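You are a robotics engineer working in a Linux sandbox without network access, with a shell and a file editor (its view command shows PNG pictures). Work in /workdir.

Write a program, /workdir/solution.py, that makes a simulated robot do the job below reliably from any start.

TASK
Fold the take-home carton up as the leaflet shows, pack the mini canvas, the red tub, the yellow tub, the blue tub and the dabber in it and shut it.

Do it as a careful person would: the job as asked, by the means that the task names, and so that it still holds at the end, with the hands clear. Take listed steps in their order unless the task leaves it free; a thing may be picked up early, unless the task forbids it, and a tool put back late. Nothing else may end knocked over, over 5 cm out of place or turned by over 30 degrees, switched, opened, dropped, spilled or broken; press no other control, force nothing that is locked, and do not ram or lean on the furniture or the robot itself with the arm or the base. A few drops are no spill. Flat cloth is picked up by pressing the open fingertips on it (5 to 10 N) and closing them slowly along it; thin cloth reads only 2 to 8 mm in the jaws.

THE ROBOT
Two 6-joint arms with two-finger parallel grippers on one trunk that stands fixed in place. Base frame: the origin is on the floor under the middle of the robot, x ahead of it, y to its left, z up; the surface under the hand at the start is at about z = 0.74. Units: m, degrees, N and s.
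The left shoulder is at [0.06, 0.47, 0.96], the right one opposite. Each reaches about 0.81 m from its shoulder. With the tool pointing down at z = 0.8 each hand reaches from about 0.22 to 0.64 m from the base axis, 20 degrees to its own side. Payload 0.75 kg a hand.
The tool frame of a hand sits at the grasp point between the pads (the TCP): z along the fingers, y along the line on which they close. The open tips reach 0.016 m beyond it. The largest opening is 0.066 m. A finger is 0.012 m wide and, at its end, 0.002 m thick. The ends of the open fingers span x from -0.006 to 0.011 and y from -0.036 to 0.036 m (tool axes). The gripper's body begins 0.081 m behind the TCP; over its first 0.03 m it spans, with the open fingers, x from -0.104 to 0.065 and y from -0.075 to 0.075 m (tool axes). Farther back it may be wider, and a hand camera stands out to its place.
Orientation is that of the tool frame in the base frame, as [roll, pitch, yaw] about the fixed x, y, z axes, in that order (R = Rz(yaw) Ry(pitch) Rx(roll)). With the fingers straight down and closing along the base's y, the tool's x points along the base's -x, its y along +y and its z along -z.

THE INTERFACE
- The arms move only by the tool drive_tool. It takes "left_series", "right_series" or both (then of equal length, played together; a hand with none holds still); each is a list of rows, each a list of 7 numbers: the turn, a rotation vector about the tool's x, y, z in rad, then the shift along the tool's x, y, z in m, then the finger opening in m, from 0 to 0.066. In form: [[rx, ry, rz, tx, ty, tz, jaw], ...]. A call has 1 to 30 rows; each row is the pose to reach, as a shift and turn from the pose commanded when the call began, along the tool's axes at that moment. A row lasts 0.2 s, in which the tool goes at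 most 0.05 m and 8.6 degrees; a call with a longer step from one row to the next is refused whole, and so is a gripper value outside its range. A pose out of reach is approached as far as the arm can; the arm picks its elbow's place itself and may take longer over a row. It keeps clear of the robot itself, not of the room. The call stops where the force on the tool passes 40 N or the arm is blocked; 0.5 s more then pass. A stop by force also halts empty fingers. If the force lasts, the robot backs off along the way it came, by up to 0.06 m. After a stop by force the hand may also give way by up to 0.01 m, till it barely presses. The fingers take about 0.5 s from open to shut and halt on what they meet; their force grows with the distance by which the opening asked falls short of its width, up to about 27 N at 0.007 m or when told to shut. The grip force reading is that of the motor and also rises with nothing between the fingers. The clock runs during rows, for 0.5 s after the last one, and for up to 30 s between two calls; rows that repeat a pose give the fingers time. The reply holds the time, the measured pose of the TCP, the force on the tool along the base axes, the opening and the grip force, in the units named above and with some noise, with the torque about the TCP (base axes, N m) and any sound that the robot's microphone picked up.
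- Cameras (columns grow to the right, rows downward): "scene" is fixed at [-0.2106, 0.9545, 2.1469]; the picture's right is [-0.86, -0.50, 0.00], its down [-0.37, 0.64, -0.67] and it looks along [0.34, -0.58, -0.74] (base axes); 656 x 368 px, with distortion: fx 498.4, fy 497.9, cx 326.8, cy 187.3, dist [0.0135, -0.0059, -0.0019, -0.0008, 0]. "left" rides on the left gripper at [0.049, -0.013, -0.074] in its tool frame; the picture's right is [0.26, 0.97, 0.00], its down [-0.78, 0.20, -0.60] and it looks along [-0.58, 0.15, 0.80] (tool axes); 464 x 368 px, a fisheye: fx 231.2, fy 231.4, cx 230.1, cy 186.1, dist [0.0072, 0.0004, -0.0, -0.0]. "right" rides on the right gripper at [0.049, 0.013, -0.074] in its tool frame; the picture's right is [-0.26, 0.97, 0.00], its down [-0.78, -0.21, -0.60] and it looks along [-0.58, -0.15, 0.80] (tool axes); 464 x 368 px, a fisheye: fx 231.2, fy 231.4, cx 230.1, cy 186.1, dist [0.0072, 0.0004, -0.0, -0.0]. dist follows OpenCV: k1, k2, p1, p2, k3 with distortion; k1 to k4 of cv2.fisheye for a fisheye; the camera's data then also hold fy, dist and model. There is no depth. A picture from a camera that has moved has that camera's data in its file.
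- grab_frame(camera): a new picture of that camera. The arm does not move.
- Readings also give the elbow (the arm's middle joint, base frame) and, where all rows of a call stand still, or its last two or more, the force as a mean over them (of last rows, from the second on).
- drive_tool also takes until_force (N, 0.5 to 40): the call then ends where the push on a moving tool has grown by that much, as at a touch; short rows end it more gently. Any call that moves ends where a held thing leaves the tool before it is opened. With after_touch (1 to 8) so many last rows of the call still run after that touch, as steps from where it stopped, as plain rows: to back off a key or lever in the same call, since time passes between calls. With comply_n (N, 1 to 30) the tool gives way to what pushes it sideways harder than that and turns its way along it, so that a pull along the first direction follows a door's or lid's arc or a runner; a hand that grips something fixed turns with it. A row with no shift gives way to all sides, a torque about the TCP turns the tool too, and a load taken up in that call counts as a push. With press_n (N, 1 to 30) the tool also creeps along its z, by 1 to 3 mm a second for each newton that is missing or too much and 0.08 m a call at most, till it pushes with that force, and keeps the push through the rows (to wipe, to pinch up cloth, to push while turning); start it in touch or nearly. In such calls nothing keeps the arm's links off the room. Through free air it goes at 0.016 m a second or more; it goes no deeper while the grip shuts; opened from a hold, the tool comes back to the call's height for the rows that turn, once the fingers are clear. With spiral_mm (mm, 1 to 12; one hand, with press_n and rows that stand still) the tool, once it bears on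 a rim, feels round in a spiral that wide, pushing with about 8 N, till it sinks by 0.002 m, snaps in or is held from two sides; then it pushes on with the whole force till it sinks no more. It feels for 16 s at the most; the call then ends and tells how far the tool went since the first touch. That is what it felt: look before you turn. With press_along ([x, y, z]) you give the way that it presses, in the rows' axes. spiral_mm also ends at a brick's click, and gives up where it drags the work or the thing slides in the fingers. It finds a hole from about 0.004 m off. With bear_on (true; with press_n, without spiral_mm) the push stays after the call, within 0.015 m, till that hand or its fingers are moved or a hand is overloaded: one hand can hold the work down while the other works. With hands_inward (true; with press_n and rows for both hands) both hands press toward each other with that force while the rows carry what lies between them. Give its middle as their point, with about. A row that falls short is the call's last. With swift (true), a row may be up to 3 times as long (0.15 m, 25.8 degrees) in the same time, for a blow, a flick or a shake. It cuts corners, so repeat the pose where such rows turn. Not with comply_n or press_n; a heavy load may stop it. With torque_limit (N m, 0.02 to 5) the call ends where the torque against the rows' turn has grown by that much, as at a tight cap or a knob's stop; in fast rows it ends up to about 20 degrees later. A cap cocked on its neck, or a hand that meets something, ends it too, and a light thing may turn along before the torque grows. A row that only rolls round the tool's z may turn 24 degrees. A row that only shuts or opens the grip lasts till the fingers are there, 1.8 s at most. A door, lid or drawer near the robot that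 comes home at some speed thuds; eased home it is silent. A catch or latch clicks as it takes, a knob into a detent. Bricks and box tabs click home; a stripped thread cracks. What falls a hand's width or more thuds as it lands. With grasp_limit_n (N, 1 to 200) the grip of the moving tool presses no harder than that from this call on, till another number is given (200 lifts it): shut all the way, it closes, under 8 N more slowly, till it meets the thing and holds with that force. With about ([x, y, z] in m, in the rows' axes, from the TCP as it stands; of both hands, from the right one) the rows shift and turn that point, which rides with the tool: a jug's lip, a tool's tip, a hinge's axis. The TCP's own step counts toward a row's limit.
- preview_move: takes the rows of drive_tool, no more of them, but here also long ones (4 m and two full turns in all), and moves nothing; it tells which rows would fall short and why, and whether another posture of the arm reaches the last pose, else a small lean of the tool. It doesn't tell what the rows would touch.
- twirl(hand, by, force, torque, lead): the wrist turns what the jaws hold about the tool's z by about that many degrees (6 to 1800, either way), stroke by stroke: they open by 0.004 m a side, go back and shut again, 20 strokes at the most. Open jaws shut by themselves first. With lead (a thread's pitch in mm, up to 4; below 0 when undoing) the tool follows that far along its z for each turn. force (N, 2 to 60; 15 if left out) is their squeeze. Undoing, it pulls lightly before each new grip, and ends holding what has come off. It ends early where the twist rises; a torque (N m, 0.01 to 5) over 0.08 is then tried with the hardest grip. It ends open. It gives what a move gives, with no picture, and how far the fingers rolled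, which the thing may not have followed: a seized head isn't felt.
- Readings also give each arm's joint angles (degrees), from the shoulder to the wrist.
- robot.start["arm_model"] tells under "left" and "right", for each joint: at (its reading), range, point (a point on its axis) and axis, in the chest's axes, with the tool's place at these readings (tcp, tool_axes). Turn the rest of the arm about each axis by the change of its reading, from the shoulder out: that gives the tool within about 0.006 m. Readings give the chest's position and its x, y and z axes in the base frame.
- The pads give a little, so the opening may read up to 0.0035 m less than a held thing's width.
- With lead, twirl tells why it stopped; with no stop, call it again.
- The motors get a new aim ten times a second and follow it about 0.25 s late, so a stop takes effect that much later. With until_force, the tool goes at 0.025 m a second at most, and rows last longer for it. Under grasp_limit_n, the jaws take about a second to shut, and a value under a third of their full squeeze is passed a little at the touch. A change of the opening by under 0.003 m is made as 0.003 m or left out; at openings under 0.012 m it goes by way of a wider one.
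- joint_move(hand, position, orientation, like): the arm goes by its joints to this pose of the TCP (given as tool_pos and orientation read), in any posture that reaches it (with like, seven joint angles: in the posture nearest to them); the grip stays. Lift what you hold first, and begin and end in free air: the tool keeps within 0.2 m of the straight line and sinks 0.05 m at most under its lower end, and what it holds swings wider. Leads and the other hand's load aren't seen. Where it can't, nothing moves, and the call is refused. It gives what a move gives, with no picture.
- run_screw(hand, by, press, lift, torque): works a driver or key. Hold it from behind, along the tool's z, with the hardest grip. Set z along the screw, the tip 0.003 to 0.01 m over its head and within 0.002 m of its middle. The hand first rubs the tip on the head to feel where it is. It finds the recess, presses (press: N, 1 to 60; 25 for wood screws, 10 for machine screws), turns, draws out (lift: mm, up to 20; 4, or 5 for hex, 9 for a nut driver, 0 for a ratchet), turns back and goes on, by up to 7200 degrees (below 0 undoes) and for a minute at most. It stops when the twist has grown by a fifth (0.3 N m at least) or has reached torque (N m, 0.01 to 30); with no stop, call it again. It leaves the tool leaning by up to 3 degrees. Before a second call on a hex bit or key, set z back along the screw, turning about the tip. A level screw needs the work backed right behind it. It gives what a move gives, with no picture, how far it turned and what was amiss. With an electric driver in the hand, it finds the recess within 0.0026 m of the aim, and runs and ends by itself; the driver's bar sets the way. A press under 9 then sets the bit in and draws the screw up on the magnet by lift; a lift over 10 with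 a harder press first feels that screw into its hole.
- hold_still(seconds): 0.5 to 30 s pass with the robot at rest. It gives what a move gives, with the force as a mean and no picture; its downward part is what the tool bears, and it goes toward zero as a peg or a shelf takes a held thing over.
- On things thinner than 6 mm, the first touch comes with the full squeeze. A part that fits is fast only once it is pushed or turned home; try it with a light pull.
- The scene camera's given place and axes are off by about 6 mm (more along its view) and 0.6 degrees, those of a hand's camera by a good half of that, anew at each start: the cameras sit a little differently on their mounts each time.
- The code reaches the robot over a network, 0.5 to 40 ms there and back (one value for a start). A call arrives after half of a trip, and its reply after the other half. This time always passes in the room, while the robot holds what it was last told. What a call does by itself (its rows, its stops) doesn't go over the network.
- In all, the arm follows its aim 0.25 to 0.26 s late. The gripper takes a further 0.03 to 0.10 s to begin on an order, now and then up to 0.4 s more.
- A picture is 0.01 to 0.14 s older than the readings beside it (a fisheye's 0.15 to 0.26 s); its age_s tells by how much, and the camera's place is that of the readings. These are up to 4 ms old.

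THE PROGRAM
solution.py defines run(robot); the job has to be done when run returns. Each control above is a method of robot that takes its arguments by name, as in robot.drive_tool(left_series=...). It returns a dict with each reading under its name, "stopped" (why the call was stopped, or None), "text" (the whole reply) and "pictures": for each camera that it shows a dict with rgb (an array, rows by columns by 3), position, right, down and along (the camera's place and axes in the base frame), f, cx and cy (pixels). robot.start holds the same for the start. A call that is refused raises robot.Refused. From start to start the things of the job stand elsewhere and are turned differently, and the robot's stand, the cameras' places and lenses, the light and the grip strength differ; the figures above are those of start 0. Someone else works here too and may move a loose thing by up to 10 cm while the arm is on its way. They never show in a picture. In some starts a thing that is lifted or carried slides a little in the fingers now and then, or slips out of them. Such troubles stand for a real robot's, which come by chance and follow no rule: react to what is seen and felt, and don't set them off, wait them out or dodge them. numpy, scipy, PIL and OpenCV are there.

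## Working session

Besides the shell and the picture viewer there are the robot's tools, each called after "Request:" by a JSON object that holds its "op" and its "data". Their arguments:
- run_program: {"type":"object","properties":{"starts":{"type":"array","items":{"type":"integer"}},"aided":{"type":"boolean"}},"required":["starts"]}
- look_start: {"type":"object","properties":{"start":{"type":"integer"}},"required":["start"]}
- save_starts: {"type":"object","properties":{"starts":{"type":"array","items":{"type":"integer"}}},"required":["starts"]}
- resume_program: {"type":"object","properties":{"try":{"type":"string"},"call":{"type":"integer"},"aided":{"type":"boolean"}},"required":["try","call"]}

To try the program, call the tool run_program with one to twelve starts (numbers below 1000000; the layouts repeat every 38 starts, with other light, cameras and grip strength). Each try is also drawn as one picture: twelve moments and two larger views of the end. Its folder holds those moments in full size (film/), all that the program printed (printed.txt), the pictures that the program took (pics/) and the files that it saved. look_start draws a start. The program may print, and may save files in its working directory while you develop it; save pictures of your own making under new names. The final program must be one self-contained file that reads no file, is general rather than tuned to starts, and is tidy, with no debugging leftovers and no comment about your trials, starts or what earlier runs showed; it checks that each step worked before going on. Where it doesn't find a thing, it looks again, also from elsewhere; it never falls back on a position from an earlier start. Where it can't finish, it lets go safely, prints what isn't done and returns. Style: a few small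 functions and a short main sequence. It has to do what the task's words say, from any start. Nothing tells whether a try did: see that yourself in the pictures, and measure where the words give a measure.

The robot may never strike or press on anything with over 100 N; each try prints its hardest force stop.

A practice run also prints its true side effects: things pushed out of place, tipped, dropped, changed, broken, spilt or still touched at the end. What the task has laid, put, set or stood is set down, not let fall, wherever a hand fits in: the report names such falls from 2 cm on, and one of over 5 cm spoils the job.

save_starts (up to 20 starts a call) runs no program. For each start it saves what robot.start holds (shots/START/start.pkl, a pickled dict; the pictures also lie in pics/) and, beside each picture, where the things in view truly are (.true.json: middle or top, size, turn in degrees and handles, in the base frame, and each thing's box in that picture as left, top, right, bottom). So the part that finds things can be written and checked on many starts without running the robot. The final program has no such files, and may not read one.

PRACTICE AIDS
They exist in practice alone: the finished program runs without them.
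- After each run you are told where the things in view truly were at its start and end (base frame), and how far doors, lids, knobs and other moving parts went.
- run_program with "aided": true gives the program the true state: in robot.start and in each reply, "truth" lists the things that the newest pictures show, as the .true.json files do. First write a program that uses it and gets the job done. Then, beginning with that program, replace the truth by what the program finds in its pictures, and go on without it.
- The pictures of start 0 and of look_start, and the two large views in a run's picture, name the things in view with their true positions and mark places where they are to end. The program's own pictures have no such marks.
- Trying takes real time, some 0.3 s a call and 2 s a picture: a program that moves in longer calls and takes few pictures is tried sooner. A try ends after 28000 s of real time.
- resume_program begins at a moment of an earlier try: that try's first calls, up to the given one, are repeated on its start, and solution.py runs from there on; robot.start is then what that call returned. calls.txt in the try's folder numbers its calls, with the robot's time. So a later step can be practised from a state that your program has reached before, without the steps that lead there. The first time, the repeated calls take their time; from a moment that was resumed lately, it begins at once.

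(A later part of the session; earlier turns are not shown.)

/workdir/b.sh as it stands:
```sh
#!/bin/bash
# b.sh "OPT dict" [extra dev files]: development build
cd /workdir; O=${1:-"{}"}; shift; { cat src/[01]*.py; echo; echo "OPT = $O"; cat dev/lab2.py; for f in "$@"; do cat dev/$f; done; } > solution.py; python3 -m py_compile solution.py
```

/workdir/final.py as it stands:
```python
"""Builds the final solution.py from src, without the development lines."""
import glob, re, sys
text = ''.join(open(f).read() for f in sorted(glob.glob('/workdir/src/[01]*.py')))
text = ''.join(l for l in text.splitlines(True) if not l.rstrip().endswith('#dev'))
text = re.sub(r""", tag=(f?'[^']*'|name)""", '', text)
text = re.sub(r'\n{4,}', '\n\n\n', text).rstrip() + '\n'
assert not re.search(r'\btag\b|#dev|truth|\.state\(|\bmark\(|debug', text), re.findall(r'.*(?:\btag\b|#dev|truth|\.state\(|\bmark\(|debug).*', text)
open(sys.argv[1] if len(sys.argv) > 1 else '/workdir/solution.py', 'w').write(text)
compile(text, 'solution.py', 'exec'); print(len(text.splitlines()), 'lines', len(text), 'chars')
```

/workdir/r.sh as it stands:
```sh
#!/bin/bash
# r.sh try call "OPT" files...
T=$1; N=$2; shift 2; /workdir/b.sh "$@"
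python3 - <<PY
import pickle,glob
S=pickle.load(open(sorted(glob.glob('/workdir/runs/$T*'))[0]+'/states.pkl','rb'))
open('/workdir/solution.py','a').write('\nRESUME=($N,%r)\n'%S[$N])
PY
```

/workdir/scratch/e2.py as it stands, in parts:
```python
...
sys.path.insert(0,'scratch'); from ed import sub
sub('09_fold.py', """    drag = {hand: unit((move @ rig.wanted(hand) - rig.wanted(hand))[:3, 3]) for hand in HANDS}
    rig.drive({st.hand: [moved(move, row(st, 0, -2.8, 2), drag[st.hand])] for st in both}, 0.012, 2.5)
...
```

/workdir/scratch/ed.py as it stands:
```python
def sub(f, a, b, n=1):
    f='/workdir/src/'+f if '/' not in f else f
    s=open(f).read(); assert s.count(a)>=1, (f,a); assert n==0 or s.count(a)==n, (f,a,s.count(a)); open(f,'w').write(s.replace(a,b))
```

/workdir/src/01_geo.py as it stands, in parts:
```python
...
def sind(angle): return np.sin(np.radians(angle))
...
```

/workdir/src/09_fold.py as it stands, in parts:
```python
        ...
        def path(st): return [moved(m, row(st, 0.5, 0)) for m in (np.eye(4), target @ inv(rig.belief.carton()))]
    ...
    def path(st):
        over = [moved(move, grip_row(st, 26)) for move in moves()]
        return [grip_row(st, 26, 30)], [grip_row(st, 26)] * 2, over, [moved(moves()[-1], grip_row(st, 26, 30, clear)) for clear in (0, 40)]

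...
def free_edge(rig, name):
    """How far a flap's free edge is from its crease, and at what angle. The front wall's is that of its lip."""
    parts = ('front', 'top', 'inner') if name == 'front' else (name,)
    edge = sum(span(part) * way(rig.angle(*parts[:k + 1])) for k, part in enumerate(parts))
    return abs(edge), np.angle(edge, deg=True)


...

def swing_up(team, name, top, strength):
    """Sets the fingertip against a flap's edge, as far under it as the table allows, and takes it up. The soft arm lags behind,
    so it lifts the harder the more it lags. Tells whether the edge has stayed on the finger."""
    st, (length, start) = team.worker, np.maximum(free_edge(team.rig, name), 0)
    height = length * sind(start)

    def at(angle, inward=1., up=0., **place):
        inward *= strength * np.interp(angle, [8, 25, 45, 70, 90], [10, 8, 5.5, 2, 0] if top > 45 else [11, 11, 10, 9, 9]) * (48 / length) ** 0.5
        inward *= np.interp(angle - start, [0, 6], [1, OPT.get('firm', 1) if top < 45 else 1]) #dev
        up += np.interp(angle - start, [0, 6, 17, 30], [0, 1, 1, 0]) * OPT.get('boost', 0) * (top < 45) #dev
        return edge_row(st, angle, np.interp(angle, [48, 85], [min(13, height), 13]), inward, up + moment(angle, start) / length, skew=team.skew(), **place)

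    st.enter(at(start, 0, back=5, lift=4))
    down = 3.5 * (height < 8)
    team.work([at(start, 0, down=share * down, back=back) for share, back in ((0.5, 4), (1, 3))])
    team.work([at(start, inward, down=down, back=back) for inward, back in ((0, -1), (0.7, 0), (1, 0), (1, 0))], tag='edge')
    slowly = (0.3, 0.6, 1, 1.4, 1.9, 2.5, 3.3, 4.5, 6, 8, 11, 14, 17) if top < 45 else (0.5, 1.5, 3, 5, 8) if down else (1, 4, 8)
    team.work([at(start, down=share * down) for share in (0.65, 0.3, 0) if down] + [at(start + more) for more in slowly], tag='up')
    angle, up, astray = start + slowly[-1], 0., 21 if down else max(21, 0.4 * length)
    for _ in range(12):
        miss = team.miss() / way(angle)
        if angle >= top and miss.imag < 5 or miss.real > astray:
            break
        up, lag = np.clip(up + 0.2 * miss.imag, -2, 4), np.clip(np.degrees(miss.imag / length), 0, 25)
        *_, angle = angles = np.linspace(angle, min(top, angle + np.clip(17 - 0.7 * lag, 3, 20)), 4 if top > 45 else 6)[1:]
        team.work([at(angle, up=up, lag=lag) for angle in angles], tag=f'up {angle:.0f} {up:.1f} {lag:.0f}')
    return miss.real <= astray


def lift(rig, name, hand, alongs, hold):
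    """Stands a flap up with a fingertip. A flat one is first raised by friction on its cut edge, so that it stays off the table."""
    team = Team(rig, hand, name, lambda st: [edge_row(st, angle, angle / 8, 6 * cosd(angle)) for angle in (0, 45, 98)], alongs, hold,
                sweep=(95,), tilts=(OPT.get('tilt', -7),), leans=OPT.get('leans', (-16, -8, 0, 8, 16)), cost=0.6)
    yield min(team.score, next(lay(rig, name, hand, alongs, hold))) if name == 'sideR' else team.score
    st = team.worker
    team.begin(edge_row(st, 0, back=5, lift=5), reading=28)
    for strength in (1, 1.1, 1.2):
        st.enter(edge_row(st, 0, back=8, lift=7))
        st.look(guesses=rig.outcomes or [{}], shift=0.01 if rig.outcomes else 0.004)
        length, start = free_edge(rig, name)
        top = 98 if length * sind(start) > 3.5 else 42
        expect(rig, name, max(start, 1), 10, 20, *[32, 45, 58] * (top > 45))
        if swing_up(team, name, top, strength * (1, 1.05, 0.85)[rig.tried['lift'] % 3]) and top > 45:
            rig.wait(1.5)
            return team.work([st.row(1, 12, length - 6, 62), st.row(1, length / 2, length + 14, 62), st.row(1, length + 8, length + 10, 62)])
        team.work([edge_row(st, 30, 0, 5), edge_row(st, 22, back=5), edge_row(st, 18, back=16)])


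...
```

Request:
{"op": "resume_program", "data": {"try": "082_start293", "call": 467, "aided": true}}

```text
start 293: the program ran to its end; ended at 671 s after 10 calls; force stops 0; side effects: none; picture: runs/085_start293/film.png
truly, at the start (base frame, m): take-home carton middle [0.366, -0.195, 0.741], turned -4.0 degrees; mini canvas middle [0.503, -0.476, 0.754], turned -76.0 degrees; take-home carton inside top [0.367, -0.193, 0.743], turned -4.0 degrees; red tub middle [0.413, 0.407, 0.756], turned -148.0 degrees; yellow tub middle [0.451, 0.346, 0.756], turned -108.0 degrees; blue tub middle [0.49, 0.285, 0.756], turned -68.0 degrees; dabber middle [0.39, -0.5, 0.754], turned 14.0 degrees; take-home carton right side middle [0.482, -0.203, 0.741], turned to 0.0 degrees (shut 90.0, open 0.0); take-home carton back wall middle [0.375, -0.074, 0.741], turned to -0.0 degrees (shut 90.0, open 0.0); take-home carton left side middle [0.251, -0.187, 0.741], turned to 0.0 degrees (shut 90.0, open 0.0); take-home carton front wall middle [0.358, -0.315, 0.741], turned to -0.0 degrees (shut 90.0, open 0.0); take-home carton lid middle [0.383, 0.041, 0.741], turned to 0.0 degrees (shut 90.0, open 0.0); take-home carton wall top middle [0.356, -0.343, 0.741], turned to -0.0 degrees (shut 90.0, open 0.0); take-home carton left lid wing middle [0.278, 0.052, 0.741], turned to 0.0 degrees (shut 90.0, open 0.0); take-home carton right back ear middle [0.49, -0.083, 0.741], turned to 0.0 degrees (shut 90.0, open 0.0); take-home carton lid flap middle [0.391, 0.152, 0.741], turned to 0.0 degrees (shut 90.0, open 0.0)
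truly, at the end (base frame, m): take-home carton middle [0.39, -0.128, 0.741], turned -1.0 degrees; mini canvas middle [0.503, -0.476, 0.754], turned -76.0 degrees; take-home carton inside top [0.39, -0.126, 0.743], turned -1.0 degrees; red tub middle [0.413, 0.407, 0.756], turned -148.0 degrees; yellow tub middle [0.451, 0.346, 0.756], turned -108.0 degrees; blue tub middle [0.49, 0.285, 0.756], turned -68.0 degrees; dabber middle [0.39, -0.5, 0.754], turned 14.0 degrees; take-home carton left side middle [0.298, -0.126, 0.766], turned to 88.9 degrees (shut 90.0, open 0.0); take-home carton left back ear middle [0.327, -0.036, 0.766], turned to 95.3 degrees (shut 90.0, open 0.0); take-home carton left front ear middle [0.326, -0.22, 0.766], turned to 89.6 degrees (shut 90.0, open 0.0); take-home carton wall top middle [0.389, -0.222, 0.79], turned to 82.4 degrees (shut 90.0, open 0.0); take-home carton back wall middle [0.392, -0.011, 0.754], turned to 31.5 degrees (shut 90.0, open 0.0); take-home carton inner wall middle [0.389, -0.218, 0.767], turned to 96.6 degrees (shut 90.0, open 0.0); take-home carton front wall middle [0.389, -0.225, 0.766], turned to 89.4 degrees (shut 90.0, open 0.0); take-home carton lid flap middle [0.396, 0.186, 0.867], turned to 0.2 degrees (shut 90.0, open 0.0); take-home carton right back ear middle [0.457, -0.039, 0.766], turned to 95.4 degrees (shut 90.0, open 0.0)
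truly, parts that move: take-home carton right side turns from 90 (shut) to 0 (open) degrees: 0 at the start, 0 to 88.8 on the way, 88.8 at the end; take-home carton back wall turns from 90 (shut) to 0 (open) degrees: -0 at the start, -0 to 31.5 on the way, 31.5 at the end; take-home carton left side turns from 90 (shut) to 0 (open) degrees: 0 at the start, 0 to 88.9 on the way, 88.9 at the end; take-home carton front wall turns from 90 (shut) to 0 (open) degrees: -0 at the start, -0 to 89.4 on the way, 89.4 at the end; take-home carton lid turns from 90 (shut) to 0 (open) degrees: 0 at the start, 0 to 0 on the way, 0 at the end; take-home carton wall top turns from 90 (shut) to 0 (open) degrees: -0 at the start, -0 to 82.4 on the way, 82.4 at the end; take-home carton left lid wing turns from 90 (shut) to 0 (open) degrees: 0 at the start, 0 to 0.1 on the way, 0.1 at the end; take-home carton right back ear turns from 90 (shut) to 0 (open) degrees: 0 at the start, 0 to 95.4 on the way, 95.4 at the end
```

```bash
cd /workdir; cat runs/085*/log.txt | grep -v " see " | cut -c1-170 | head -60; ./r.sh 082_start293 467 "dict(log=1,until=670,firm=0.65)"
```

```text
== mark 467 wingL
 here -1.3; (0,0,0) 4.2
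MOVE haul [ 0.39  -0.135] -1
 stances sideL r along 20 lean -8 tilt 0 side 1 score 14.5;
  -> 477 t=671 [ 0.392 -0.134] -1 top=90(82) inner=90(97)  tilt 0
== mark 477 end
```

Request:
{"op": "resume_program", "data": {"try": "082_start293", "call": 467, "aided": true}}

```text
start 293: the program ran to its end; ended at 715 s after 43 calls; force stops 0; side effects: none; picture: runs/086_start293/film.png
truly, at the start (base frame, m): take-home carton middle [0.366, -0.195, 0.741], turned -4.0 degrees; mini canvas middle [0.503, -0.476, 0.754], turned -76.0 degrees; take-home carton inside top [0.367, -0.193, 0.743], turned -4.0 degrees; red tub middle [0.413, 0.407, 0.756], turned -148.0 degrees; yellow tub middle [0.451, 0.346, 0.756], turned -108.0 degrees; blue tub middle [0.49, 0.285, 0.756], turned -68.0 degrees; dabber middle [0.39, -0.5, 0.754], turned 14.0 degrees; take-home carton right side middle [0.482, -0.203, 0.741], turned to 0.0 degrees (shut 90.0, open 0.0); take-home carton back wall middle [0.375, -0.074, 0.741], turned to -0.0 degrees (shut 90.0, open 0.0); take-home carton left side middle [0.251, -0.187, 0.741], turned to 0.0 degrees (shut 90.0, open 0.0); take-home carton front wall middle [0.358, -0.315, 0.741], turned to -0.0 degrees (shut 90.0, open 0.0); take-home carton lid middle [0.383, 0.041, 0.741], turned to 0.0 degrees (shut 90.0, open 0.0); take-home carton wall top middle [0.356, -0.343, 0.741], turned to -0.0 degrees (shut 90.0, open 0.0); take-home carton left lid wing middle [0.278, 0.052, 0.741], turned to 0.0 degrees (shut 90.0, open 0.0); take-home carton right back ear middle [0.49, -0.083, 0.741], turned to 0.0 degrees (shut 90.0, open 0.0); take-home carton lid flap middle [0.391, 0.152, 0.741], turned to 0.0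 degrees (shut 90.0, open 0.0)
truly, at the end (base frame, m): take-home carton middle [0.374, -0.172, 0.741], turned -1.0 degrees; mini canvas middle [0.503, -0.476, 0.754], turned -76.0 degrees; take-home carton inside top [0.374, -0.17, 0.743], turned -1.0 degrees; red tub middle [0.413, 0.407, 0.756], turned -148.0 degrees; yellow tub middle [0.451, 0.346, 0.756], turned -108.0 degrees; blue tub middle [0.49, 0.285, 0.756], turned -68.0 degrees; dabber middle [0.39, -0.5, 0.754], turned 14.0 degrees; take-home carton right lid wing middle [0.463, 0.037, 0.831], turned to 96.4 degrees (shut 90.0, open 0.0); take-home carton lid middle [0.378, 0.045, 0.813], turned to -0.7 degrees (shut 90.0, open 0.0); take-home carton lid flap middle [0.379, 0.141, 0.869], turned to 0.2 degrees (shut 90.0, open 0.0); take-home carton right back ear middle [0.441, -0.082, 0.766], turned to 95.4 degrees (shut 90.0, open 0.0); take-home carton back wall middle [0.376, -0.054, 0.754], turned to 31.3 degrees (shut 90.0, open 0.0); take-home carton left lid wing middle [0.272, 0.049, 0.815], turned to 0.0 degrees (shut 90.0, open 0.0); take-home carton left back ear middle [0.311, -0.08, 0.766], turned to 95.3 degrees (shut 90.0, open 0.0); take-home carton right side middle [0.466, -0.173, 0.766], turned to 88.8 degrees (shut 90.0, open 0.0); tub board middle [0.462, 0.343, 0.749], turned -148.0 degrees
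truly, parts that move: take-home carton right side turns from 90 (shut) to 0 (open) degrees: 0 at the start, 0 to 88.8 on the way, 88.8 at the end; take-home carton back wall turns from 90 (shut) to 0 (open) degrees: -0 at the start, -0 to 31.5 on the way, 31.3 at the end; take-home carton left side turns from 90 (shut) to 0 (open) degrees: 0 at the start, 0 to 88.8 on the way, 88.8 at the end; take-home carton front wall turns from 90 (shut) to 0 (open) degrees: -0 at the start, -0 to 89.4 on the way, 89.4 at the end; take-home carton lid turns from 90 (shut) to 0 (open) degrees: 0 at the start, -1.7 to 0.1 on the way, -0.7 at the end; take-home carton wall top turns from 90 (shut) to 0 (open) degrees: -0 at the start, -0 to 82.4 on the way, 82.4 at the end; take-home carton left lid wing turns from 90 (shut) to 0 (open) degrees: 0 at the start, 0 to 0.1 on the way, 0 at the end; take-home carton right back ear turns from 90 (shut) to 0 (open) degrees: 0 at the start, 0 to 95.4 on the way, 95.4 at the end
```

```bash
cd /workdir; cat runs/086*/log.txt | grep -v " see " | cut -c1-170 | head -60
```

```text
== mark 467 wingL
ACT wingL lift 3.1
 stances wingL r along 190 lean -30 tilt 0 side -1 score 3.1;
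 stances wingL l along 220 lean 0 tilt -7 side 1 score 5.0;
 #481 edge /12 | l [-95 216  4] e[2 -4 0] F[-20 10 15] gap 64.6/9 | hold 27 | | [0.374, -0.159, 0.786] -1.0 28
 #482 up /12 | l [-70 218 25] e[24 -1 9] F[-0 -0 -4] gap 61.8/0 | hold 28 | | [0.374, -0.159, 0.786] -1.0 28
 #483 up 34 -2.0 0 /12 | l [-62 226 29] e[27 6 2] F[-1 1 -6] gap 61.8/0 | hold 23 | | [0.374, -0.159, 0.786] -1.0 28
 #491 edge /14 | l [-94 217  4] e[2 -3 0] F[-20  8 13] gap 64.6/8 | hold 28 | | [0.374, -0.159, 0.786] -1.0 28
 #492 up /14 | l [-74 217 23] e[21 -3 7] F[-1 -0 -5] gap 62.1/0 | hold 29 | | [0.374, -0.159, 0.786] -1.0 28
 #493 up 34 -2.0 0 /14 | l [-61 225 30] e[28 5 3] F[-2 1 -5] gap 62.1/0 | hold 27 | | [0.374, -0.159, 0.786] -1.0 28
 #501 edge /14 | l [-94 217  4] e[3 -3 1] F[-23 14 15] gap 65.0/10 | hold 27 | | [0.374, -0.159, 0.786] -1.0 28
 #502 up /14 | l [-52 226 27] e[41 6 11] F[0 1 -4] gap 62.1/0 | hold 31 | | [0.375, -0.159, 0.786] -1.0 28
  -> 510 t=714 [ 0.376 -0.176] -1  tilt 0
== mark 510 end
```

```bash
cd /workdir; ./r.sh 082_start293 467 "dict(log=1,until=720,firm=1.6)"
```

```text
(no output)
```

Request:
{"op": "resume_program", "data": {"try": "082_start293", "call": 467, "aided": true}}

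```text
start 293: the program ran to its end; ended at 726 s after 47 calls; force stops 0; side effects: none; picture: runs/087_start293/film.png
truly, at the start (base frame, m): take-home carton middle [0.366, -0.195, 0.741], turned -4.0 degrees; mini canvas middle [0.503, -0.476, 0.754], turned -76.0 degrees; take-home carton inside top [0.367, -0.193, 0.743], turned -4.0 degrees; red tub middle [0.413, 0.407, 0.756], turned -148.0 degrees; yellow tub middle [0.451, 0.346, 0.756], turned -108.0 degrees; blue tub middle [0.49, 0.285, 0.756], turned -68.0 degrees; dabber middle [0.39, -0.5, 0.754], turned 14.0 degrees; take-home carton right side middle [0.482, -0.203, 0.741], turned to 0.0 degrees (shut 90.0, open 0.0); take-home carton back wall middle [0.375, -0.074, 0.741], turned to -0.0 degrees (shut 90.0, open 0.0); take-home carton left side middle [0.251, -0.187, 0.741], turned to 0.0 degrees (shut 90.0, open 0.0); take-home carton front wall middle [0.358, -0.315, 0.741], turned to -0.0 degrees (shut 90.0, open 0.0); take-home carton lid middle [0.383, 0.041, 0.741], turned to 0.0 degrees (shut 90.0, open 0.0); take-home carton wall top middle [0.356, -0.343, 0.741], turned to -0.0 degrees (shut 90.0, open 0.0); take-home carton left lid wing middle [0.278, 0.052, 0.741], turned to 0.0 degrees (shut 90.0, open 0.0); take-home carton right back ear middle [0.49, -0.083, 0.741], turned to 0.0 degrees (shut 90.0, open 0.0); take-home carton lid flap middle [0.391, 0.152, 0.741], turned to 0.0 degrees (shut 90.0, open 0.0)
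truly, at the end (base frame, m): take-home carton middle [0.376, -0.173, 0.741], turned -1.0 degrees; mini canvas middle [0.503, -0.476, 0.754], turned -76.0 degrees; take-home carton inside top [0.376, -0.171, 0.743], turned -1.0 degrees; red tub middle [0.413, 0.407, 0.756], turned -148.0 degrees; yellow tub middle [0.451, 0.346, 0.756], turned -108.0 degrees; blue tub middle [0.49, 0.285, 0.756], turned -68.0 degrees; dabber middle [0.39, -0.5, 0.754], turned 14.0 degrees; take-home carton lid flap middle [0.383, 0.143, 0.864], turned to 0.2 degrees (shut 90.0, open 0.0); take-home carton left side middle [0.284, -0.171, 0.766], turned to 88.8 degrees (shut 90.0, open 0.0); take-home carton left lid wing middle [0.275, 0.051, 0.811], turned to -0.0 degrees (shut 90.0, open 0.0); take-home carton wall top middle [0.374, -0.266, 0.79], turned to 82.4 degrees (shut 90.0, open 0.0); take-home carton inner wall middle [0.374, -0.262, 0.767], turned to 96.6 degrees (shut 90.0, open 0.0); take-home carton front wall middle [0.374, -0.269, 0.766], turned to 89.4 degrees (shut 90.0, open 0.0); take-home carton lid middle [0.381, 0.046, 0.81], turned to -0.7 degrees (shut 90.0, open 0.0); take-home carton left back ear middle [0.313, -0.081, 0.766], turned to 95.3 degrees (shut 90.0, open 0.0); take-home carton right lid wing middle [0.465, 0.038, 0.828], turned to 96.3 degrees (shut 90.0, open 0.0)
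truly, parts that move: take-home carton right side turns from 90 (shut) to 0 (open) degrees: 0 at the start, 0 to 88.8 on the way, 88.8 at the end; take-home carton back wall turns from 90 (shut) to 0 (open) degrees: -0 at the start, -0 to 31.5 on the way, 29.7 at the end; take-home carton left side turns from 90 (shut) to 0 (open) degrees: 0 at the start, 0 to 88.8 on the way, 88.8 at the end; take-home carton front wall turns from 90 (shut) to 0 (open) degrees: -0 at the start, -0 to 89.4 on the way, 89.4 at the end; take-home carton lid turns from 90 (shut) to 0 (open) degrees: 0 at the start, -1.7 to 0.1 on the way, -0.7 at the end; take-home carton wall top turns from 90 (shut) to 0 (open) degrees: -0 at the start, -0 to 82.4 on the way, 82.4 at the end; take-home carton left lid wing turns from 90 (shut) to 0 (open) degrees: 0 at the start, 0 to 2 on the way, -0 at the end; take-home carton right back ear turns from 90 (shut) to 0 (open) degrees: 0 at the start, 0 to 95.4 on the way, 95.4 at the end
```

```bash
cd /workdir; cat runs/087*/log.txt | grep -v " see " | cut -c1-170 | head -60; ./r.sh 082_start293 467 "dict(log=1,until=700,tilt=-16)"
```

```text
== mark 467 wingL
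ACT wingL lift 3.1
 stances wingL r along 190 lean -30 tilt 0 side -1 score 3.1;
 stances wingL l along 220 lean 0 tilt -7 side 1 score 5.0;
 #480 edge /12 | l [-95 216  4] e[1 -4 0] F[-19  6 13] gap 64.6/8 | hold 25 | | [0.373, -0.159, 0.786] -1.0 28
   !! 481 stopped in row 16 (left hand): the arm was blocked (hand on something outside); 
UPSET 481 stopped in row 16 (left hand): the arm was blocked (hand on something outside); the commanded pose is now the measured one
  -> 490 t=691 [ 0.374 -0.175] -2 top=90(82) inner=90(97)  tilt 0
== mark 490 wingL
ACT wingL lift 1.7
 stances wingL r along 190 lean -30 tilt 0 side -1 score 1.7;
 stances wingL l along 220 lean 0 tilt -7 side -1 score 3.3;
 #502 edge /15 | l [-95 218  5] e[1 -2 1] F[-22 16 14] gap 64.3/8 | hold 27 | | [0.375, -0.161, 0.786] -1.0 27
   !! 503 right hand out of reach: row 12 (row 12: the arm would meet the other arm; short by 0.008 m and 1.0 degrees)
UPSET 503 a pose was out of reach
  -> 514 t=726 [ 0.374 -0.176] -2 top=90(82) inner=89(97) back=29(nan)  tilt 0
== mark 514 end
```

Request:
{"op": "resume_program", "data": {"try": "082_start293", "call": 467, "aided": true}}

```text
start 293: the program ran to its end; ended at 714 s after 44 calls; force stops 1, the hardest at 40 N; side effects: none; picture: runs/088_start293/film.png
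truly, at the start (base frame, m): take-home carton middle [0.366, -0.195, 0.741], turned -4.0 degrees; mini canvas middle [0.503, -0.476, 0.754], turned -76.0 degrees; take-home carton inside top [0.367, -0.193, 0.743], turned -4.0 degrees; red tub middle [0.413, 0.407, 0.756], turned -148.0 degrees; yellow tub middle [0.451, 0.346, 0.756], turned -108.0 degrees; blue tub middle [0.49, 0.285, 0.756], turned -68.0 degrees; dabber middle [0.39, -0.5, 0.754], turned 14.0 degrees; take-home carton right side middle [0.482, -0.203, 0.741], turned to 0.0 degrees (shut 90.0, open 0.0); take-home carton back wall middle [0.375, -0.074, 0.741], turned to -0.0 degrees (shut 90.0, open 0.0); take-home carton left side middle [0.251, -0.187, 0.741], turned to 0.0 degrees (shut 90.0, open 0.0); take-home carton front wall middle [0.358, -0.315, 0.741], turned to -0.0 degrees (shut 90.0, open 0.0); take-home carton lid middle [0.383, 0.041, 0.741], turned to 0.0 degrees (shut 90.0, open 0.0); take-home carton wall top middle [0.356, -0.343, 0.741], turned to -0.0 degrees (shut 90.0, open 0.0); take-home carton left lid wing middle [0.278, 0.052, 0.741], turned to 0.0 degrees (shut 90.0, open 0.0); take-home carton right back ear middle [0.49, -0.083, 0.741], turned to 0.0 degrees (shut 90.0, open 0.0); take-home carton lid flap middle [0.391, 0.152, 0.741], turned to 0.0 degrees (shut 90.0, open 0.0)
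truly, at the end (base frame, m): take-home carton middle [0.395, -0.134, 0.741], turned -2.0 degrees; mini canvas middle [0.503, -0.476, 0.754], turned -76.0 degrees; take-home carton inside top [0.395, -0.133, 0.743], turned -2.0 degrees; red tub middle [0.413, 0.407, 0.756], turned -148.0 degrees; yellow tub middle [0.451, 0.346, 0.756], turned -108.0 degrees; blue tub middle [0.49, 0.285, 0.756], turned -68.0 degrees; dabber middle [0.39, -0.5, 0.754], turned 14.0 degrees; take-home carton lid flap middle [0.404, 0.18, 0.865], turned to 0.3 degrees (shut 90.0, open 0.0); take-home carton left lid wing middle [0.296, 0.09, 0.812], turned to 0.0 degrees (shut 90.0, open 0.0); take-home carton wall top middle [0.392, -0.228, 0.79], turned to 82.4 degrees (shut 90.0, open 0.0); take-home carton left side middle [0.303, -0.132, 0.766], turned to 89.8 degrees (shut 90.0, open 0.0); take-home carton lid middle [0.402, 0.084, 0.811], turned to -1.1 degrees (shut 90.0, open 0.0); take-home carton inner wall middle [0.392, -0.224, 0.767], turned to 96.6 degrees (shut 90.0, open 0.0); take-home carton front wall middle [0.392, -0.231, 0.766], turned to 89.4 degrees (shut 90.0, open 0.0); take-home carton left back ear middle [0.333, -0.042, 0.766], turned to 95.3 degrees (shut 90.0, open 0.0); take-home carton right lid wing middle [0.486, 0.075, 0.828], turned to 96.3 degrees (shut 90.0, open 0.0)
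truly, parts that move: take-home carton right side turns from 90 (shut) to 0 (open) degrees: 0 at the start, 0 to 88.8 on the way, 88.8 at the end; take-home carton back wall turns from 90 (shut) to 0 (open) degrees: -0 at the start, -0 to 31.5 on the way, 30.4 at the end; take-home carton left side turns from 90 (shut) to 0 (open) degrees: 0 at the start, 0 to 89.8 on the way, 89.8 at the end; take-home carton front wall turns from 90 (shut) to 0 (open) degrees: -0 at the start, -0 to 89.5 on the way, 89.4 at the end; take-home carton lid turns from 90 (shut) to 0 (open) degrees: 0 at the start, -1.8 to 0.1 on the way, -1.1 at the end; take-home carton wall top turns from 90 (shut) to 0 (open) degrees: -0 at the start, -0 to 82.4 on the way, 82.4 at the end; take-home carton left lid wing turns from 90 (shut) to 0 (open) degrees: 0 at the start, 0 to 11.3 on the way, 0 at the end; take-home carton right back ear turns from 90 (shut) to 0 (open) degrees: 0 at the start, 0 to 95.4 on the way, 95.4 at the end
```

```bash
cd /workdir; cat runs/088*/log.txt | grep -v " see " | cut -c1-170 | head -60
```

```text
== mark 467 wingL
 here -1.3; (0,0,0) 4.2
MOVE haul [ 0.39  -0.135] -1
 stances sideL r along 20 lean -8 tilt 0 side 1 score 14.5;
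  -> 476 t=671 [ 0.395 -0.137] -2 top=90(82) inner=90(97)  tilt 0
== mark 476 wingL
ACT wingL lift 4.2
 stances wingL r along 190 lean -30 tilt 0 side -1 score 4.2;
 stances wingL l along 220 lean 0 tilt -16 side -1 score 10.3;
 #492 edge /16 | l [-96 218 10] e[1 -2 1] F[-19  5 12] gap 64.3/8 | hold 31 | | [0.394, -0.122, 0.786] -2.0 27
 #493 up /16 | l [-95 218 17] e[1 -2 -3] F[-17  2 -9] gap 64.6/8 | hold 28 | wingL=11 | [0.394, -0.122, 0.786] -2.0 27
 #494 up 31 0.6 4 /16 | l [-53 229 39] e[38 9 9] F[-1 -1 -5] gap 61.8/0 | hold 29 | wingL=0 | [0.394, -0.122, 0.786] -2.0 27
   !! 502 stopped in row 4 (right hand): the force on the tool passed its limit at 40 N ; 
UPSET 502 stopped in row 4 (right hand): the force on the tool passed its limit at 40 N (the readings are from after the stop); the commanded pose is now the measured one
  -> 511 t=714 [ 0.394 -0.139] -3 top=90(82) inner=89(97) back=30(nan)  tilt 0
== mark 511 end
```

```bash
cd /workdir; cp old/src_081/09_fold.py src/09_fold.py; python3 - <<'E'
import sys
sys.path.insert(0,'scratch')
from ed import sub
sub('09_fold.py', """    so it lifts the harder the more it lags. Tells whether the edge has stayed on the finger.\"\"\"
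    st, (length, start) = team.worker, np.maximum(free_edge(team.rig, name), 0)
    height = length * sind(start)
""", """    so it lifts the harder the more it lags. A flat flap that keeps slipping off is tried with other pressures.
    Tells whether the edge has stayed on the finger.\"\"\"
    st, (length, start) = team.worker, np.maximum(free_edge(team.rig, name), 0)
    height, pressure = length * sind(start), (1, 1.25, 1.3, 0.85)[team.rig.tried['lift'] % 4] if top < 45 else 1
""")
sub('09_fold.py', """* (48 / length) ** 0.5
""", """* (48 / length) ** 0.5
        inward *= np.interp(angle - start, [0, 6], [1, pressure])
""")
sub('09_fold.py', "strength * (1, 1.05, 0.85)[rig.tried['lift'] % 3])", "strength)")
E
./r.sh 082_start293 467 "dict(log=1,until=950,upto='flap')"
```

```text
(no output)
```

Request:
{"op": "resume_program", "data": {"try": "082_start293", "call": 467, "aided": true}}

```text
start 293: the program ran to its end; ended at 792 s after 104 calls; force stops 0; side effects: none; picture: runs/089_start293/film.png
truly, at the start (base frame, m): take-home carton middle [0.366, -0.195, 0.741], turned -4.0 degrees; mini canvas middle [0.503, -0.476, 0.754], turned -76.0 degrees; take-home carton inside top [0.367, -0.193, 0.743], turned -4.0 degrees; red tub middle [0.413, 0.407, 0.756], turned -148.0 degrees; yellow tub middle [0.451, 0.346, 0.756], turned -108.0 degrees; blue tub middle [0.49, 0.285, 0.756], turned -68.0 degrees; dabber middle [0.39, -0.5, 0.754], turned 14.0 degrees; take-home carton right side middle [0.482, -0.203, 0.741], turned to 0.0 degrees (shut 90.0, open 0.0); take-home carton back wall middle [0.375, -0.074, 0.741], turned to -0.0 degrees (shut 90.0, open 0.0); take-home carton left side middle [0.251, -0.187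, 0.741], turned to 0.0 degrees (shut 90.0, open 0.0); take-home carton front wall middle [0.358, -0.315, 0.741], turned to -0.0 degrees (shut 90.0, open 0.0); take-home carton lid middle [0.383, 0.041, 0.741], turned to 0.0 degrees (shut 90.0, open 0.0); take-home carton wall top middle [0.356, -0.343, 0.741], turned to -0.0 degrees (shut 90.0, open 0.0); take-home carton left lid wing middle [0.278, 0.052, 0.741], turned to 0.0 degrees (shut 90.0, open 0.0); take-home carton right back ear middle [0.49, -0.083, 0.741], turned to 0.0 degrees (shut 90.0, open 0.0); take-home carton lid flap middle [0.391, 0.152, 0.741], turned to 0.0 degrees (shut 90.0, open 0.0)
truly, at the end (base frame, m): take-home carton middle [0.374, -0.176, 0.741], turned -1.0 degrees; mini canvas middle [0.503, -0.476, 0.754], turned -76.0 degrees; take-home carton inside top [0.374, -0.174, 0.743], turned -1.0 degrees; red tub middle [0.413, 0.407, 0.756], turned -148.0 degrees; yellow tub middle [0.451, 0.346, 0.756], turned -108.0 degrees; blue tub middle [0.49, 0.285, 0.756], turned -68.0 degrees; dabber middle [0.39, -0.5, 0.754], turned 14.0 degrees; take-home carton lid middle [0.38, 0.041, 0.813], turned to -0.7 degrees (shut 90.0, open 0.0); take-home carton right lid wing middle [0.464, 0.032, 0.83], turned to 96.3 degrees (shut 90.0, open 0.0); take-home carton left lid wing middle [0.294, 0.036, 0.83], turned to 94.9 degrees (shut 90.0, open 0.0); take-home carton lid flap middle [0.382, 0.137, 0.869], turned to 0.3 degrees (shut 90.0, open 0.0); take-home carton back wall middle [0.377, -0.059, 0.754], turned to 31.0 degrees (shut 90.0, open 0.0); take-home carton right back ear middle [0.442, -0.087, 0.766], turned to 95.4 degrees (shut 90.0, open 0.0); take-home carton left back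 ear middle [0.311, -0.083, 0.766], turned to 95.3 degrees (shut 90.0, open 0.0); tub board middle [0.462, 0.343, 0.749], turned -148.0 degrees; take-home carton right side middle [0.466, -0.178, 0.766], turned to 88.8 degrees (shut 90.0, open 0.0)
truly, parts that move: take-home carton right side turns from 90 (shut) to 0 (open) degrees: 0 at the start, 0 to 88.8 on the way, 88.8 at the end; take-home carton back wall turns from 90 (shut) to 0 (open) degrees: -0 at the start, -0 to 31.5 on the way, 31 at the end; take-home carton left side turns from 90 (shut) to 0 (open) degrees: 0 at the start, 0 to 88.8 on the way, 88.8 at the end; take-home carton front wall turns from 90 (shut) to 0 (open) degrees: -0 at the start, -0 to 89.4 on the way, 89.4 at the end; take-home carton lid turns from 90 (shut) to 0 (open) degrees: 0 at the start, -1.7 to 0.1 on the way, -0.7 at the end; take-home carton wall top turns from 90 (shut) to 0 (open) degrees: -0 at the start, -0 to 82.5 on the way, 82.5 at the end; take-home carton left lid wing turns from 90 (shut) to 0 (open) degrees: 0 at the start, -0.1 to 172 on the way, 94.9 at the end; take-home carton right back ear turns from 90 (shut) to 0 (open) degrees: 0 at the start, 0 to 95.4 on the way, 95.4 at the end
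```

```bash
cd /workdir; cat runs/089*/log.txt | grep -v " see \| edge " | cut -c1-150 | head -90
```

```text
== mark 467 wingL
ACT wingL lift 3.1
 stances wingL r along 190 lean -30 tilt 0 side -1 score 3.1;
 stances wingL l along 220 lean 0 tilt -7 side 1 score 5.0;
 #481 up /13 | l [-94 216 12] e[1 -3 -4] F[-16  2 -8] gap 64.6/9 | hold 30 | wingL=11 | [0.374, -0.159, 0.787] -1.0 28
 #482 up 31 0.6 5 /13 | l [-45 227 34] e[45 8 9] F[-1 1 -5] gap 61.8/0 | hold 27 | wingL=0 | [0.374, -0.159, 0.787] -1.0 28
 #490 up /13 | l [-94 217 10] e[1 -3 -6] F[-18  3 -9] gap 64.6/9 | hold 26 | wingL=9 | [0.373, -0.159, 0.787] -1.0 28
 #491 up 29 1.0 7 /13 | l [-39 227 36] e[51 8 12] F[0 -2 -5] gap 62.1/0 | hold 29 | wingL=0 | [0.373, -0.159, 0.787] -1.0 28
 #500 up /13 | l [-94 217 10] e[1 -3 -6] F[-18  2 -9] gap 65.3/11 | hold 30 | wingL=8 | [0.374, -0.159, 0.787] -1.0 28
 #501 up 29 1.1 8 /13 | l [-34 228 38] e[56 9 14] F[-1 2 -4] gap 62.1/0 | hold 29 | wingL=0 | [0.374, -0.159, 0.787] -1.0 28
  -> 509 t=715 [ 0.375 -0.176] -1  tilt 0
== mark 509 wingL
ACT wingL lift 3.5
 stances wingL r along 190 lean -30 tilt 0 side -1 score 4.4;
 stances wingL l along 220 lean 0 tilt -7 side -1 score 3.5;
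 #524 up /15 | l [-94 218 10] e[1 -2 -6] F[-18 -1 -8] gap 65.6/11 | hold 31 | wingL=4 | [0.374, -0.162, 0.786] -1.0 28
 #525 up 29 1.1 7 /15 | l [-92 218 17] e[-0 -2 -6] F[-23  8 -7] gap 65.3/10 | hold 31 | wingL=15 | [0.374, -0.162, 0.786] -1.0 28
 #526 up 40 2.2 8 /15 | l [-83 218 33] e[4 -1 3] F[-24 13  6] gap 65.0/10 | hold 29 | wingL=42 | [0.374, -0.162, 0.786] -1.0 28
 #527 up 42 1.2 0 /15 | l [-34 229 48] e[51 10 16] F[-1 1 2] gap 62.1/0 | hold 30 | wingL=38 | [0.374, -0.162, 0.786] -1.0 28
 #536 up /12 | l [-70 222 10] e[17 2 -5] F[-4 -0 -5] gap 62.4/1 | hold 30 | wingL=62 | [0.374, -0.162, 0.786] -1.0 28
 #537 up 53 -1.2 0 /12 | l [-68 223 18] e[10 3 -6] F[-3 0 -8] gap 62.4/2 | hold 30 | wingL=67 | [0.374, -0.162, 0.786] -1.0 28
 #538 up 70 -2.0 0 /12 | l [-67 220 24] e[1 0 -6] F[-6 5 -6] gap 62.4/2 | hold 29 | wingL=71 | [0.374, -0.162, 0.786] -1.0 28
 #539 up 87 -1.9 1 /12 | l [-62 218 28] e[-4 -2 -4] F[-12 11  2] gap 62.7/2 | hold 29 | wingL=80 | [0.374, -0.162, 0.786] -1.0 28
 #540 up 98 -1.1 5 /12 | l [-59 217 29] e[-6 -3 -4] F[-14 14  3] gap 63.0/4 | hold 29 | wingL=85 | [0.374, -0.162, 0.786] -1.0 28
 #541 up 98 -0.0 8 /12 | l [-57 217 29] e[-4 -3 -4] F[-11  8  3] gap 63.0/4 | hold 28 | wingL=90 | [0.374, -0.162, 0.786] -1.0 28
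  -> 550 t=763 [ 0.375 -0.179] -2 wingL=49(50)  tilt 0
== mark 550 wingL
ACT wingL lay 3.7
 stances wingL r along 195 lean -30 tilt 0 side -1 score 9.6;
 stances wingL l along 295 lean 8 tilt 0 side 1 score 3.7;
 #559 lay /9 | l [-101 291  30] e[2 1 4] F[-8 5 4] gap 0.0/25 | hold 21 | wingL=80 | [0.374, -0.164, 0.786] -1.0 27
 #560 lay /10 | l [-75 291 27] e[1 1 -2] F[-11  6  4] gap 0.0/24 | hold 19 | wingL=124 | [0.374, -0.164, 0.786] -1.0 27
 #561 lay /11 | l [-60 291 12] e[-2 0 -1] F[-9 4 7] gap 0.0/24 | hold 25 | wingL=165 | [0.374, -0.164, 0.786] -1.0 27
 #562 lay /11 | l [-58 291  8] e[-2 0 0] F[-9 6 10] gap 0.0/25 | hold 24 | wingL=172 | [0.374, -0.164, 0.786] -1.0 27
 #564 off /11 | l [-101 287  55] e[3 -3 3] F[5 -7 -3] gap 0.0/25 | hold 26 | wingL=95 | [0.375, -0.164, 0.786] -1.0 27
  -> 571 t=792 [ 0.373 -0.18 ] -2 wingL=96(95)  tilt 0
== mark 571 end
```

```bash
cd /workdir; cp -r src old/src_090; python3 final.py; cp solution.py old/final_090.py; grep -nE "OPT|truth|#dev|open\(|pickle|tag=|print\(" solution.py; python3 -m pyflakes solution.py 2>/dev/null; diff old/final_082.py solution.py
```

```text
1955 lines 106487 chars
1954:        print(f'Stopped: {why}. Not done:', ', '.join(dict.fromkeys(to_do)))
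1202c1202,1203
<     so it lifts the harder the more it lags. Tells whether the edge has stayed on the finger."""
---
>     so it lifts the harder the more it lags. A flat flap that keeps slipping off is tried with other pressures.
>     Tells whether the edge has stayed on the finger."""
1204c1205
<     height = length * sind(start)
---
>     height, pressure = length * sind(start), (1, 1.25, 1.3, 0.85)[team.rig.tried['lift'] % 4] if top < 45 else 1
1207a1209
>         inward *= np.interp(angle - start, [0, 6], [1, pressure])
1240c1242
<         if swing_up(team, name, top, strength * (1, 1.05, 0.85)[rig.tried['lift'] % 3]) and top > 45:
---
>         if swing_up(team, name, top, strength) and top > 45:
```

Request:
{"op": "run_program", "data": {"starts": [32,33,34,35,36,37,321,327,331,333,343,349]}}

```text
start 32: the program ran to its end; ended at 911 s after 691 calls; force stops 1, the hardest at 40 N; side effects: none; picture: runs/090_start32/film.png
truly, at the start (base frame, m): take-home carton middle [0.433, -0.043, 0.741], turned 25.0 degrees; mini canvas middle [0.463, -0.409, 0.754], turned 117.0 degrees; take-home carton inside top [0.432, -0.041, 0.743], turned 25.0 degrees; red tub middle [0.418, 0.375, 0.756], turned -55.0 degrees; yellow tub middle [0.477, 0.416, 0.756], turned -15.0 degrees; blue tub middle [0.535, 0.458, 0.756], turned 25.0 degrees; dabber middle [0.567, -0.361, 0.754], turned -153.0 degrees; take-home carton left side middle [0.328, -0.091, 0.741], turned to 0.0 degrees (shut 90.0, open 0.0); take-home carton left front ear middle [0.379, -0.202, 0.741], turned to -0.0 degrees (shut 90.0, open 0.0); take-home carton left back ear middle [0.277, 0.018, 0.741], turned to 0.0 degrees (shut 90.0, open 0.0); take-home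 carton front wall middle [0.483, -0.152, 0.741], turned to -0.0 degrees (shut 90.0, open 0.0); take-home carton lid middle [0.334, 0.172, 0.741], turned to -0.0 degrees (shut 90.0, open 0.0); take-home carton right lid wing middle [0.428, 0.219, 0.741], turned to 0.0 degrees (shut 90.0, open 0.0); take-home carton wall top middle [0.495, -0.177, 0.741], turned to -0.0 degrees (shut 90.0, open 0.0); take-home carton lid flap middle [0.287, 0.272, 0.741], turned to 0.0 degrees (shut 90.0, open 0.0); take-home carton inner wall middle [0.506, -0.202, 0.741], turned to 0.0 degrees (shut 90.0, open 0.0)
truly, at the end (base frame, m): take-home carton middle [0.375, -0.098, 0.741], turned 0.0 degrees; take-home carton inside top [0.376, -0.097, 0.743], turned 0.0 degrees; take-home carton wall top middle [0.375, -0.192, 0.79], turned to 81.7 degrees (shut 90.0, open 0.0); take-home carton left front ear middle [0.312, -0.191, 0.766], turned to 89.6 degrees (shut 90.0, open 0.0); take-home carton front wall middle [0.375, -0.195, 0.766], turned to 89.5 degrees (shut 90.0, open 0.0); take-home carton inner wall middle [0.375, -0.188, 0.767], turned to 97.3 degrees (shut 90.0, open 0.0); tub board middle [0.478, 0.428, 0.749], turned -55.0 degrees; canvas board middle [0.516, -0.382, 0.749], turned 117.0 degrees; take-home carton lid middle [0.376, -0.092, 0.786], turned to 93.6 degrees (shut 90.0, open 0.0); take-home carton left side middle [0.284, -0.098, 0.766], turned to 89.5 degrees (shut 90.0, open 0.0); take-home carton left lid wing middle [0.29, -0.094, 0.767], turned to 94.3 degrees (shut 90.0, open 0.0); take-home carton right side middle [0.467, -0.099, 0.766], turned to 89.5 degrees (shut 90.0, open 0.0); take-home carton left back ear middle [0.311, -0.005, 0.766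], turned to 91.1 degrees (shut 90.0, open 0.0); take-home carton back wall middle [0.376, -0.001, 0.766], turned to 88.4 degrees (shut 90.0, open 0.0)
truly, parts that move: take-home carton left side turns from 90 (shut) to 0 (open) degrees: 0 at the start, 0 to 140.9 on the way, 89.5 at the end; take-home carton left front ear turns from 90 (shut) to 0 (open) degrees: -0 at the start, -13.3 to 138.7 on the way, 89.6 at the end; take-home carton left back ear turns from 90 (shut) to 0 (open) degrees: 0 at the start, -13.3 to 172 on the way, 91.1 at the end; take-home carton front wall turns from 90 (shut) to 0 (open) degrees: -0 at the start, -0 to 92.8 on the way, 89.5 at the end; take-home carton lid turns from 90 (shut) to 0 (open) degrees: -0 at the start, -2.1 to 93.6 on the way, 93.6 at the end; take-home carton right lid wing turns from 90 (shut) to 0 (open) degrees: 0 at the start, 0 to 172 on the way, 95.6 at the end; take-home carton wall top turns from 90 (shut) to 0 (open) degrees: -0 at the start, -0.5 to 102.7 on the way, 81.7 at the end; take-home carton lid flap turns from 90 (shut) to 0 (open) degrees: 0 at the start, 0 to 119.5 on the way, 86.3 at the end

start 33: the program ran to its end; ended at 974 s after 753 calls; force stops 0; side effects: none; picture: runs/090_start33/film.png
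truly, at the start (base frame, m): take-home carton middle [0.411, -0.105, 0.741], turned 35.0 degrees; mini canvas middle [0.398, -0.401, 0.754], turned 61.0 degrees; take-home carton inside top [0.41, -0.104, 0.743], turned 35.0 degrees; red tub middle [0.377, 0.32, 0.756], turned -54.0 degrees; yellow tub middle [0.436, 0.362, 0.756], turned -14.0 degrees; blue tub middle [0.494, 0.404, 0.756], turned 26.0 degrees; dabber middle [0.496, -0.461, 0.754], turned 151.0 degrees; take-home carton left side middle [0.316, -0.171, 0.741], turned to 0.0 degrees (shut 90.0, open 0.0); take-home carton lid middle [0.277, 0.089, 0.741], turned to -0.0 degrees (shut 90.0, open 0.0); take-home carton left back ear middle [0.248, -0.073, 0.741], turned to 0.0 degrees (shut 90.0, open 0.0); take-home carton back wall middle [0.342, -0.006, 0.741], turned to -0.0 degrees (shut 90.0, open 0.0); take-home carton left lid wing middle [0.188, 0.031, 0.741], turned to 0.0 degrees (shut 90.0, open 0.0); take-home carton right lid wing middle [0.362, 0.152, 0.741], turned to 0.0 degrees (shut 90.0, open 0.0); take-home carton lid flap middle [0.213, 0.18, 0.741], turned to 0.0 degrees (shut 90.0, open 0.0); take-home carton left front ear middle [0.386, -0.272, 0.741], turned to -0.0 degrees (shut 90.0, open 0.0); take-home carton front wall middle [0.48, -0.205, 0.741], turned to -0.0 degrees (shut 90.0, open 0.0)
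truly, at the end (base frame, m): take-home carton middle [0.385, -0.099, 0.741], turned 0.0 degrees; take-home carton inside top [0.385, -0.097, 0.743], turned 0.0 degrees; take-home carton wall top middle [0.385, -0.192, 0.79], turned to 80.9 degrees (shut 90.0, open 0.0); take-home carton left front ear middle [0.322, -0.192, 0.766], turned to 89.6 degrees (shut 90.0, open 0.0); take-home carton front wall middle [0.385, -0.196, 0.766], turned to 89.5 degrees (shut 90.0, open 0.0); tub board middle [0.438, 0.373, 0.749], turned -54.0 degrees; take-home carton inner wall middle [0.385, -0.188, 0.767], turned to 98.2 degrees (shut 90.0, open 0.0); canvas board middle [0.451, -0.429, 0.749], turned 61.0 degrees; take-home carton lid middle [0.385, -0.092, 0.786], turned to 93.7 degrees (shut 90.0, open 0.0); take-home carton left side middle [0.294, -0.098, 0.766], turned to 89.5 degrees (shut 90.0, open 0.0); take-home carton left lid wing middle [0.3, -0.095, 0.767], turned to 94.1 degrees (shut 90.0, open 0.0); take-home carton right side middle [0.477, -0.099, 0.766], turned to 89.5 degrees (shut 90.0, open 0.0); take-home carton left back ear middle [0.321, -0.006, 0.766], turned to 90.6 degrees (shut 90.0, open 0.0); take-home carton back wall middle [0.386, -0.001, 0.766], turned to 88.3 degrees (shut 90.0, open 0.0)
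truly, parts that move: take-home carton left side turns from 90 (shut) to 0 (open) degrees: 0 at the start, 0 to 144.1 on the way, 89.5 at the end; take-home carton lid turns from 90 (shut) to 0 (open) degrees: -0 at the start, -1.5 to 93.7 on the way, 93.7 at the end; take-home carton left back ear turns from 90 (shut) to 0 (open) degrees: 0 at the start, -22 to 172 on the way, 90.6 at the end; take-home carton back wall turns from 90 (shut) to 0 (open) degrees: -0 at the start, -0.4 to 91.2 on the way, 88.3 at the end; take-home carton left lid wing turns from 90 (shut) to 0 (open) degrees: 0 at the start, 0 to 172 on the way, 94.1 at the end; take-home carton right lid wing turns from 90 (shut) to 0 (open) degrees: 0 at the start, 0 to 172 on the way, 95.3 at the end; take-home carton lid flap turns from 90 (shut) to 0 (open) degrees: 0 at the start, 0 to 120.1 on the way, 86.2 at the end; take-home carton left front ear turns from 90 (shut) to 0 (open) degrees: -0 at the start, -22.1 to 138.1 on the way, 89.6 at the end

start 34: the program ran to its end; ended at 1026 s after 778 calls; force stops 0; side effects: none; picture: runs/090_start34/film.png
truly, at the start (base frame, m): take-home carton middle [0.443, -0.044, 0.741], turned -1.0 degrees; mini canvas middle [0.326, -0.346, 0.754], turned -6.0 degrees; take-home carton inside top [0.443, -0.043, 0.743], turned -1.0 degrees; red tub middle [0.333, 0.522, 0.756], turned -167.0 degrees; yellow tub middle [0.349, 0.452, 0.756], turned -127.0 degrees; blue tub middle [0.364, 0.381, 0.756], turned -87.0 degrees; dabber middle [0.309, -0.46, 0.754], turned 84.0 degrees; take-home carton lid flap middle [0.447, 0.303, 0.741], turned to 0.0 degrees (shut 90.0, open 0.0); take-home carton left side middle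 [0.327, -0.043, 0.741], turned to 0.0 degrees (shut 90.0, open 0.0); take-home carton left front ear middle [0.326, -0.165, 0.741], turned to -0.0 degrees (shut 90.0, open 0.0); take-home carton left lid wing middle [0.34, 0.196, 0.741], turned to 0.0 degrees (shut 90.0, open 0.0); take-home carton lid middle [0.446, 0.192, 0.741], turned to 0.0 degrees (shut 90.0, open 0.0); take-home carton front wall middle [0.441, -0.165, 0.741], turned to -0.0 degrees (shut 90.0, open 0.0); tub board middle [0.358, 0.446, 0.749], turned -167.0 degrees; take-home carton wall top middle [0.441, -0.193, 0.741], turned to -0.0 degrees (shut 90.0, open 0.0); take-home carton inner wall middle [0.441, -0.219, 0.741], turned to 0.0 degrees (shut 90.0, open 0.0)
truly, at the end (base frame, m): take-home carton middle [0.37, -0.095, 0.741], turned 0.0 degrees; take-home carton inside top [0.37, -0.094, 0.743], turned 0.0 degrees; canvas board middle [0.32, -0.406, 0.749], turned -6.0 degrees; take-home carton wall top middle [0.369, -0.189, 0.79], turned to 81.8 degrees (shut 90.0, open 0.0); tub board middle [0.358, 0.446, 0.749], turned -167.0 degrees; take-home carton front wall middle [0.369, -0.192, 0.766], turned to 89.5 degrees (shut 90.0, open 0.0); take-home carton inner wall middle [0.369, -0.185, 0.767], turned to 97.2 degrees (shut 90.0, open 0.0); take-home carton lid middle [0.37, -0.089, 0.786], turned to 93.9 degrees (shut 90.0, open 0.0); take-home carton left side middle [0.278, -0.095, 0.766], turned to 89.5 degrees (shut 90.0, open 0.0); take-home carton left lid wing middle [0.284, -0.091, 0.767], turned to 94.7 degrees (shut 90.0, open 0.0); take-home carton right side middle [0.462, -0.096, 0.766], turned to 89.5 degrees (shut 90.0, open 0.0); take-home carton left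 back ear middle [0.306, -0.002, 0.766], turned to 90.3 degrees (shut 90.0, open 0.0); take-home carton back wall middle [0.37, 0.002, 0.766], turned to 88.1 degrees (shut 90.0, open 0.0)
truly, parts that move: take-home carton lid flap turns from 90 (shut) to 0 (open) degrees: 0 at the start, 0 to 119.9 on the way, 85.9 at the end; take-home carton left side turns from 90 (shut) to 0 (open) degrees: 0 at the start, 0 to 140.3 on the way, 89.5 at the end; take-home carton left front ear turns from 90 (shut) to 0 (open) degrees: -0 at the start, -12.1 to 138 on the way, 89.6 at the end; take-home carton left lid wing turns from 90 (shut) to 0 (open) degrees: 0 at the start, 0 to 172 on the way, 94.7 at the end; take-home carton lid turns from 90 (shut) to 0 (open) degrees: 0 at the start, -1.4 to 93.9 on the way, 93.9 at the end; take-home carton front wall turns from 90 (shut) to 0 (open) degrees: -0 at the start, -0 to 91.9 on the way, 89.5 at the end; take-home carton wall top turns from 90 (shut) to 0 (open) degrees: -0 at the start, -0 to 99.6 on the way, 81.8 at the end; take-home carton inner wall turns from 90 (shut) to 0 (open) degrees: 0 at the start, 0 to 101.8 on the way, 97.2 at the end

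start 35: the program ran to its end; ended at 1092 s after 833 calls; force stops 0; side effects: none; picture: runs/090_start35/film.png
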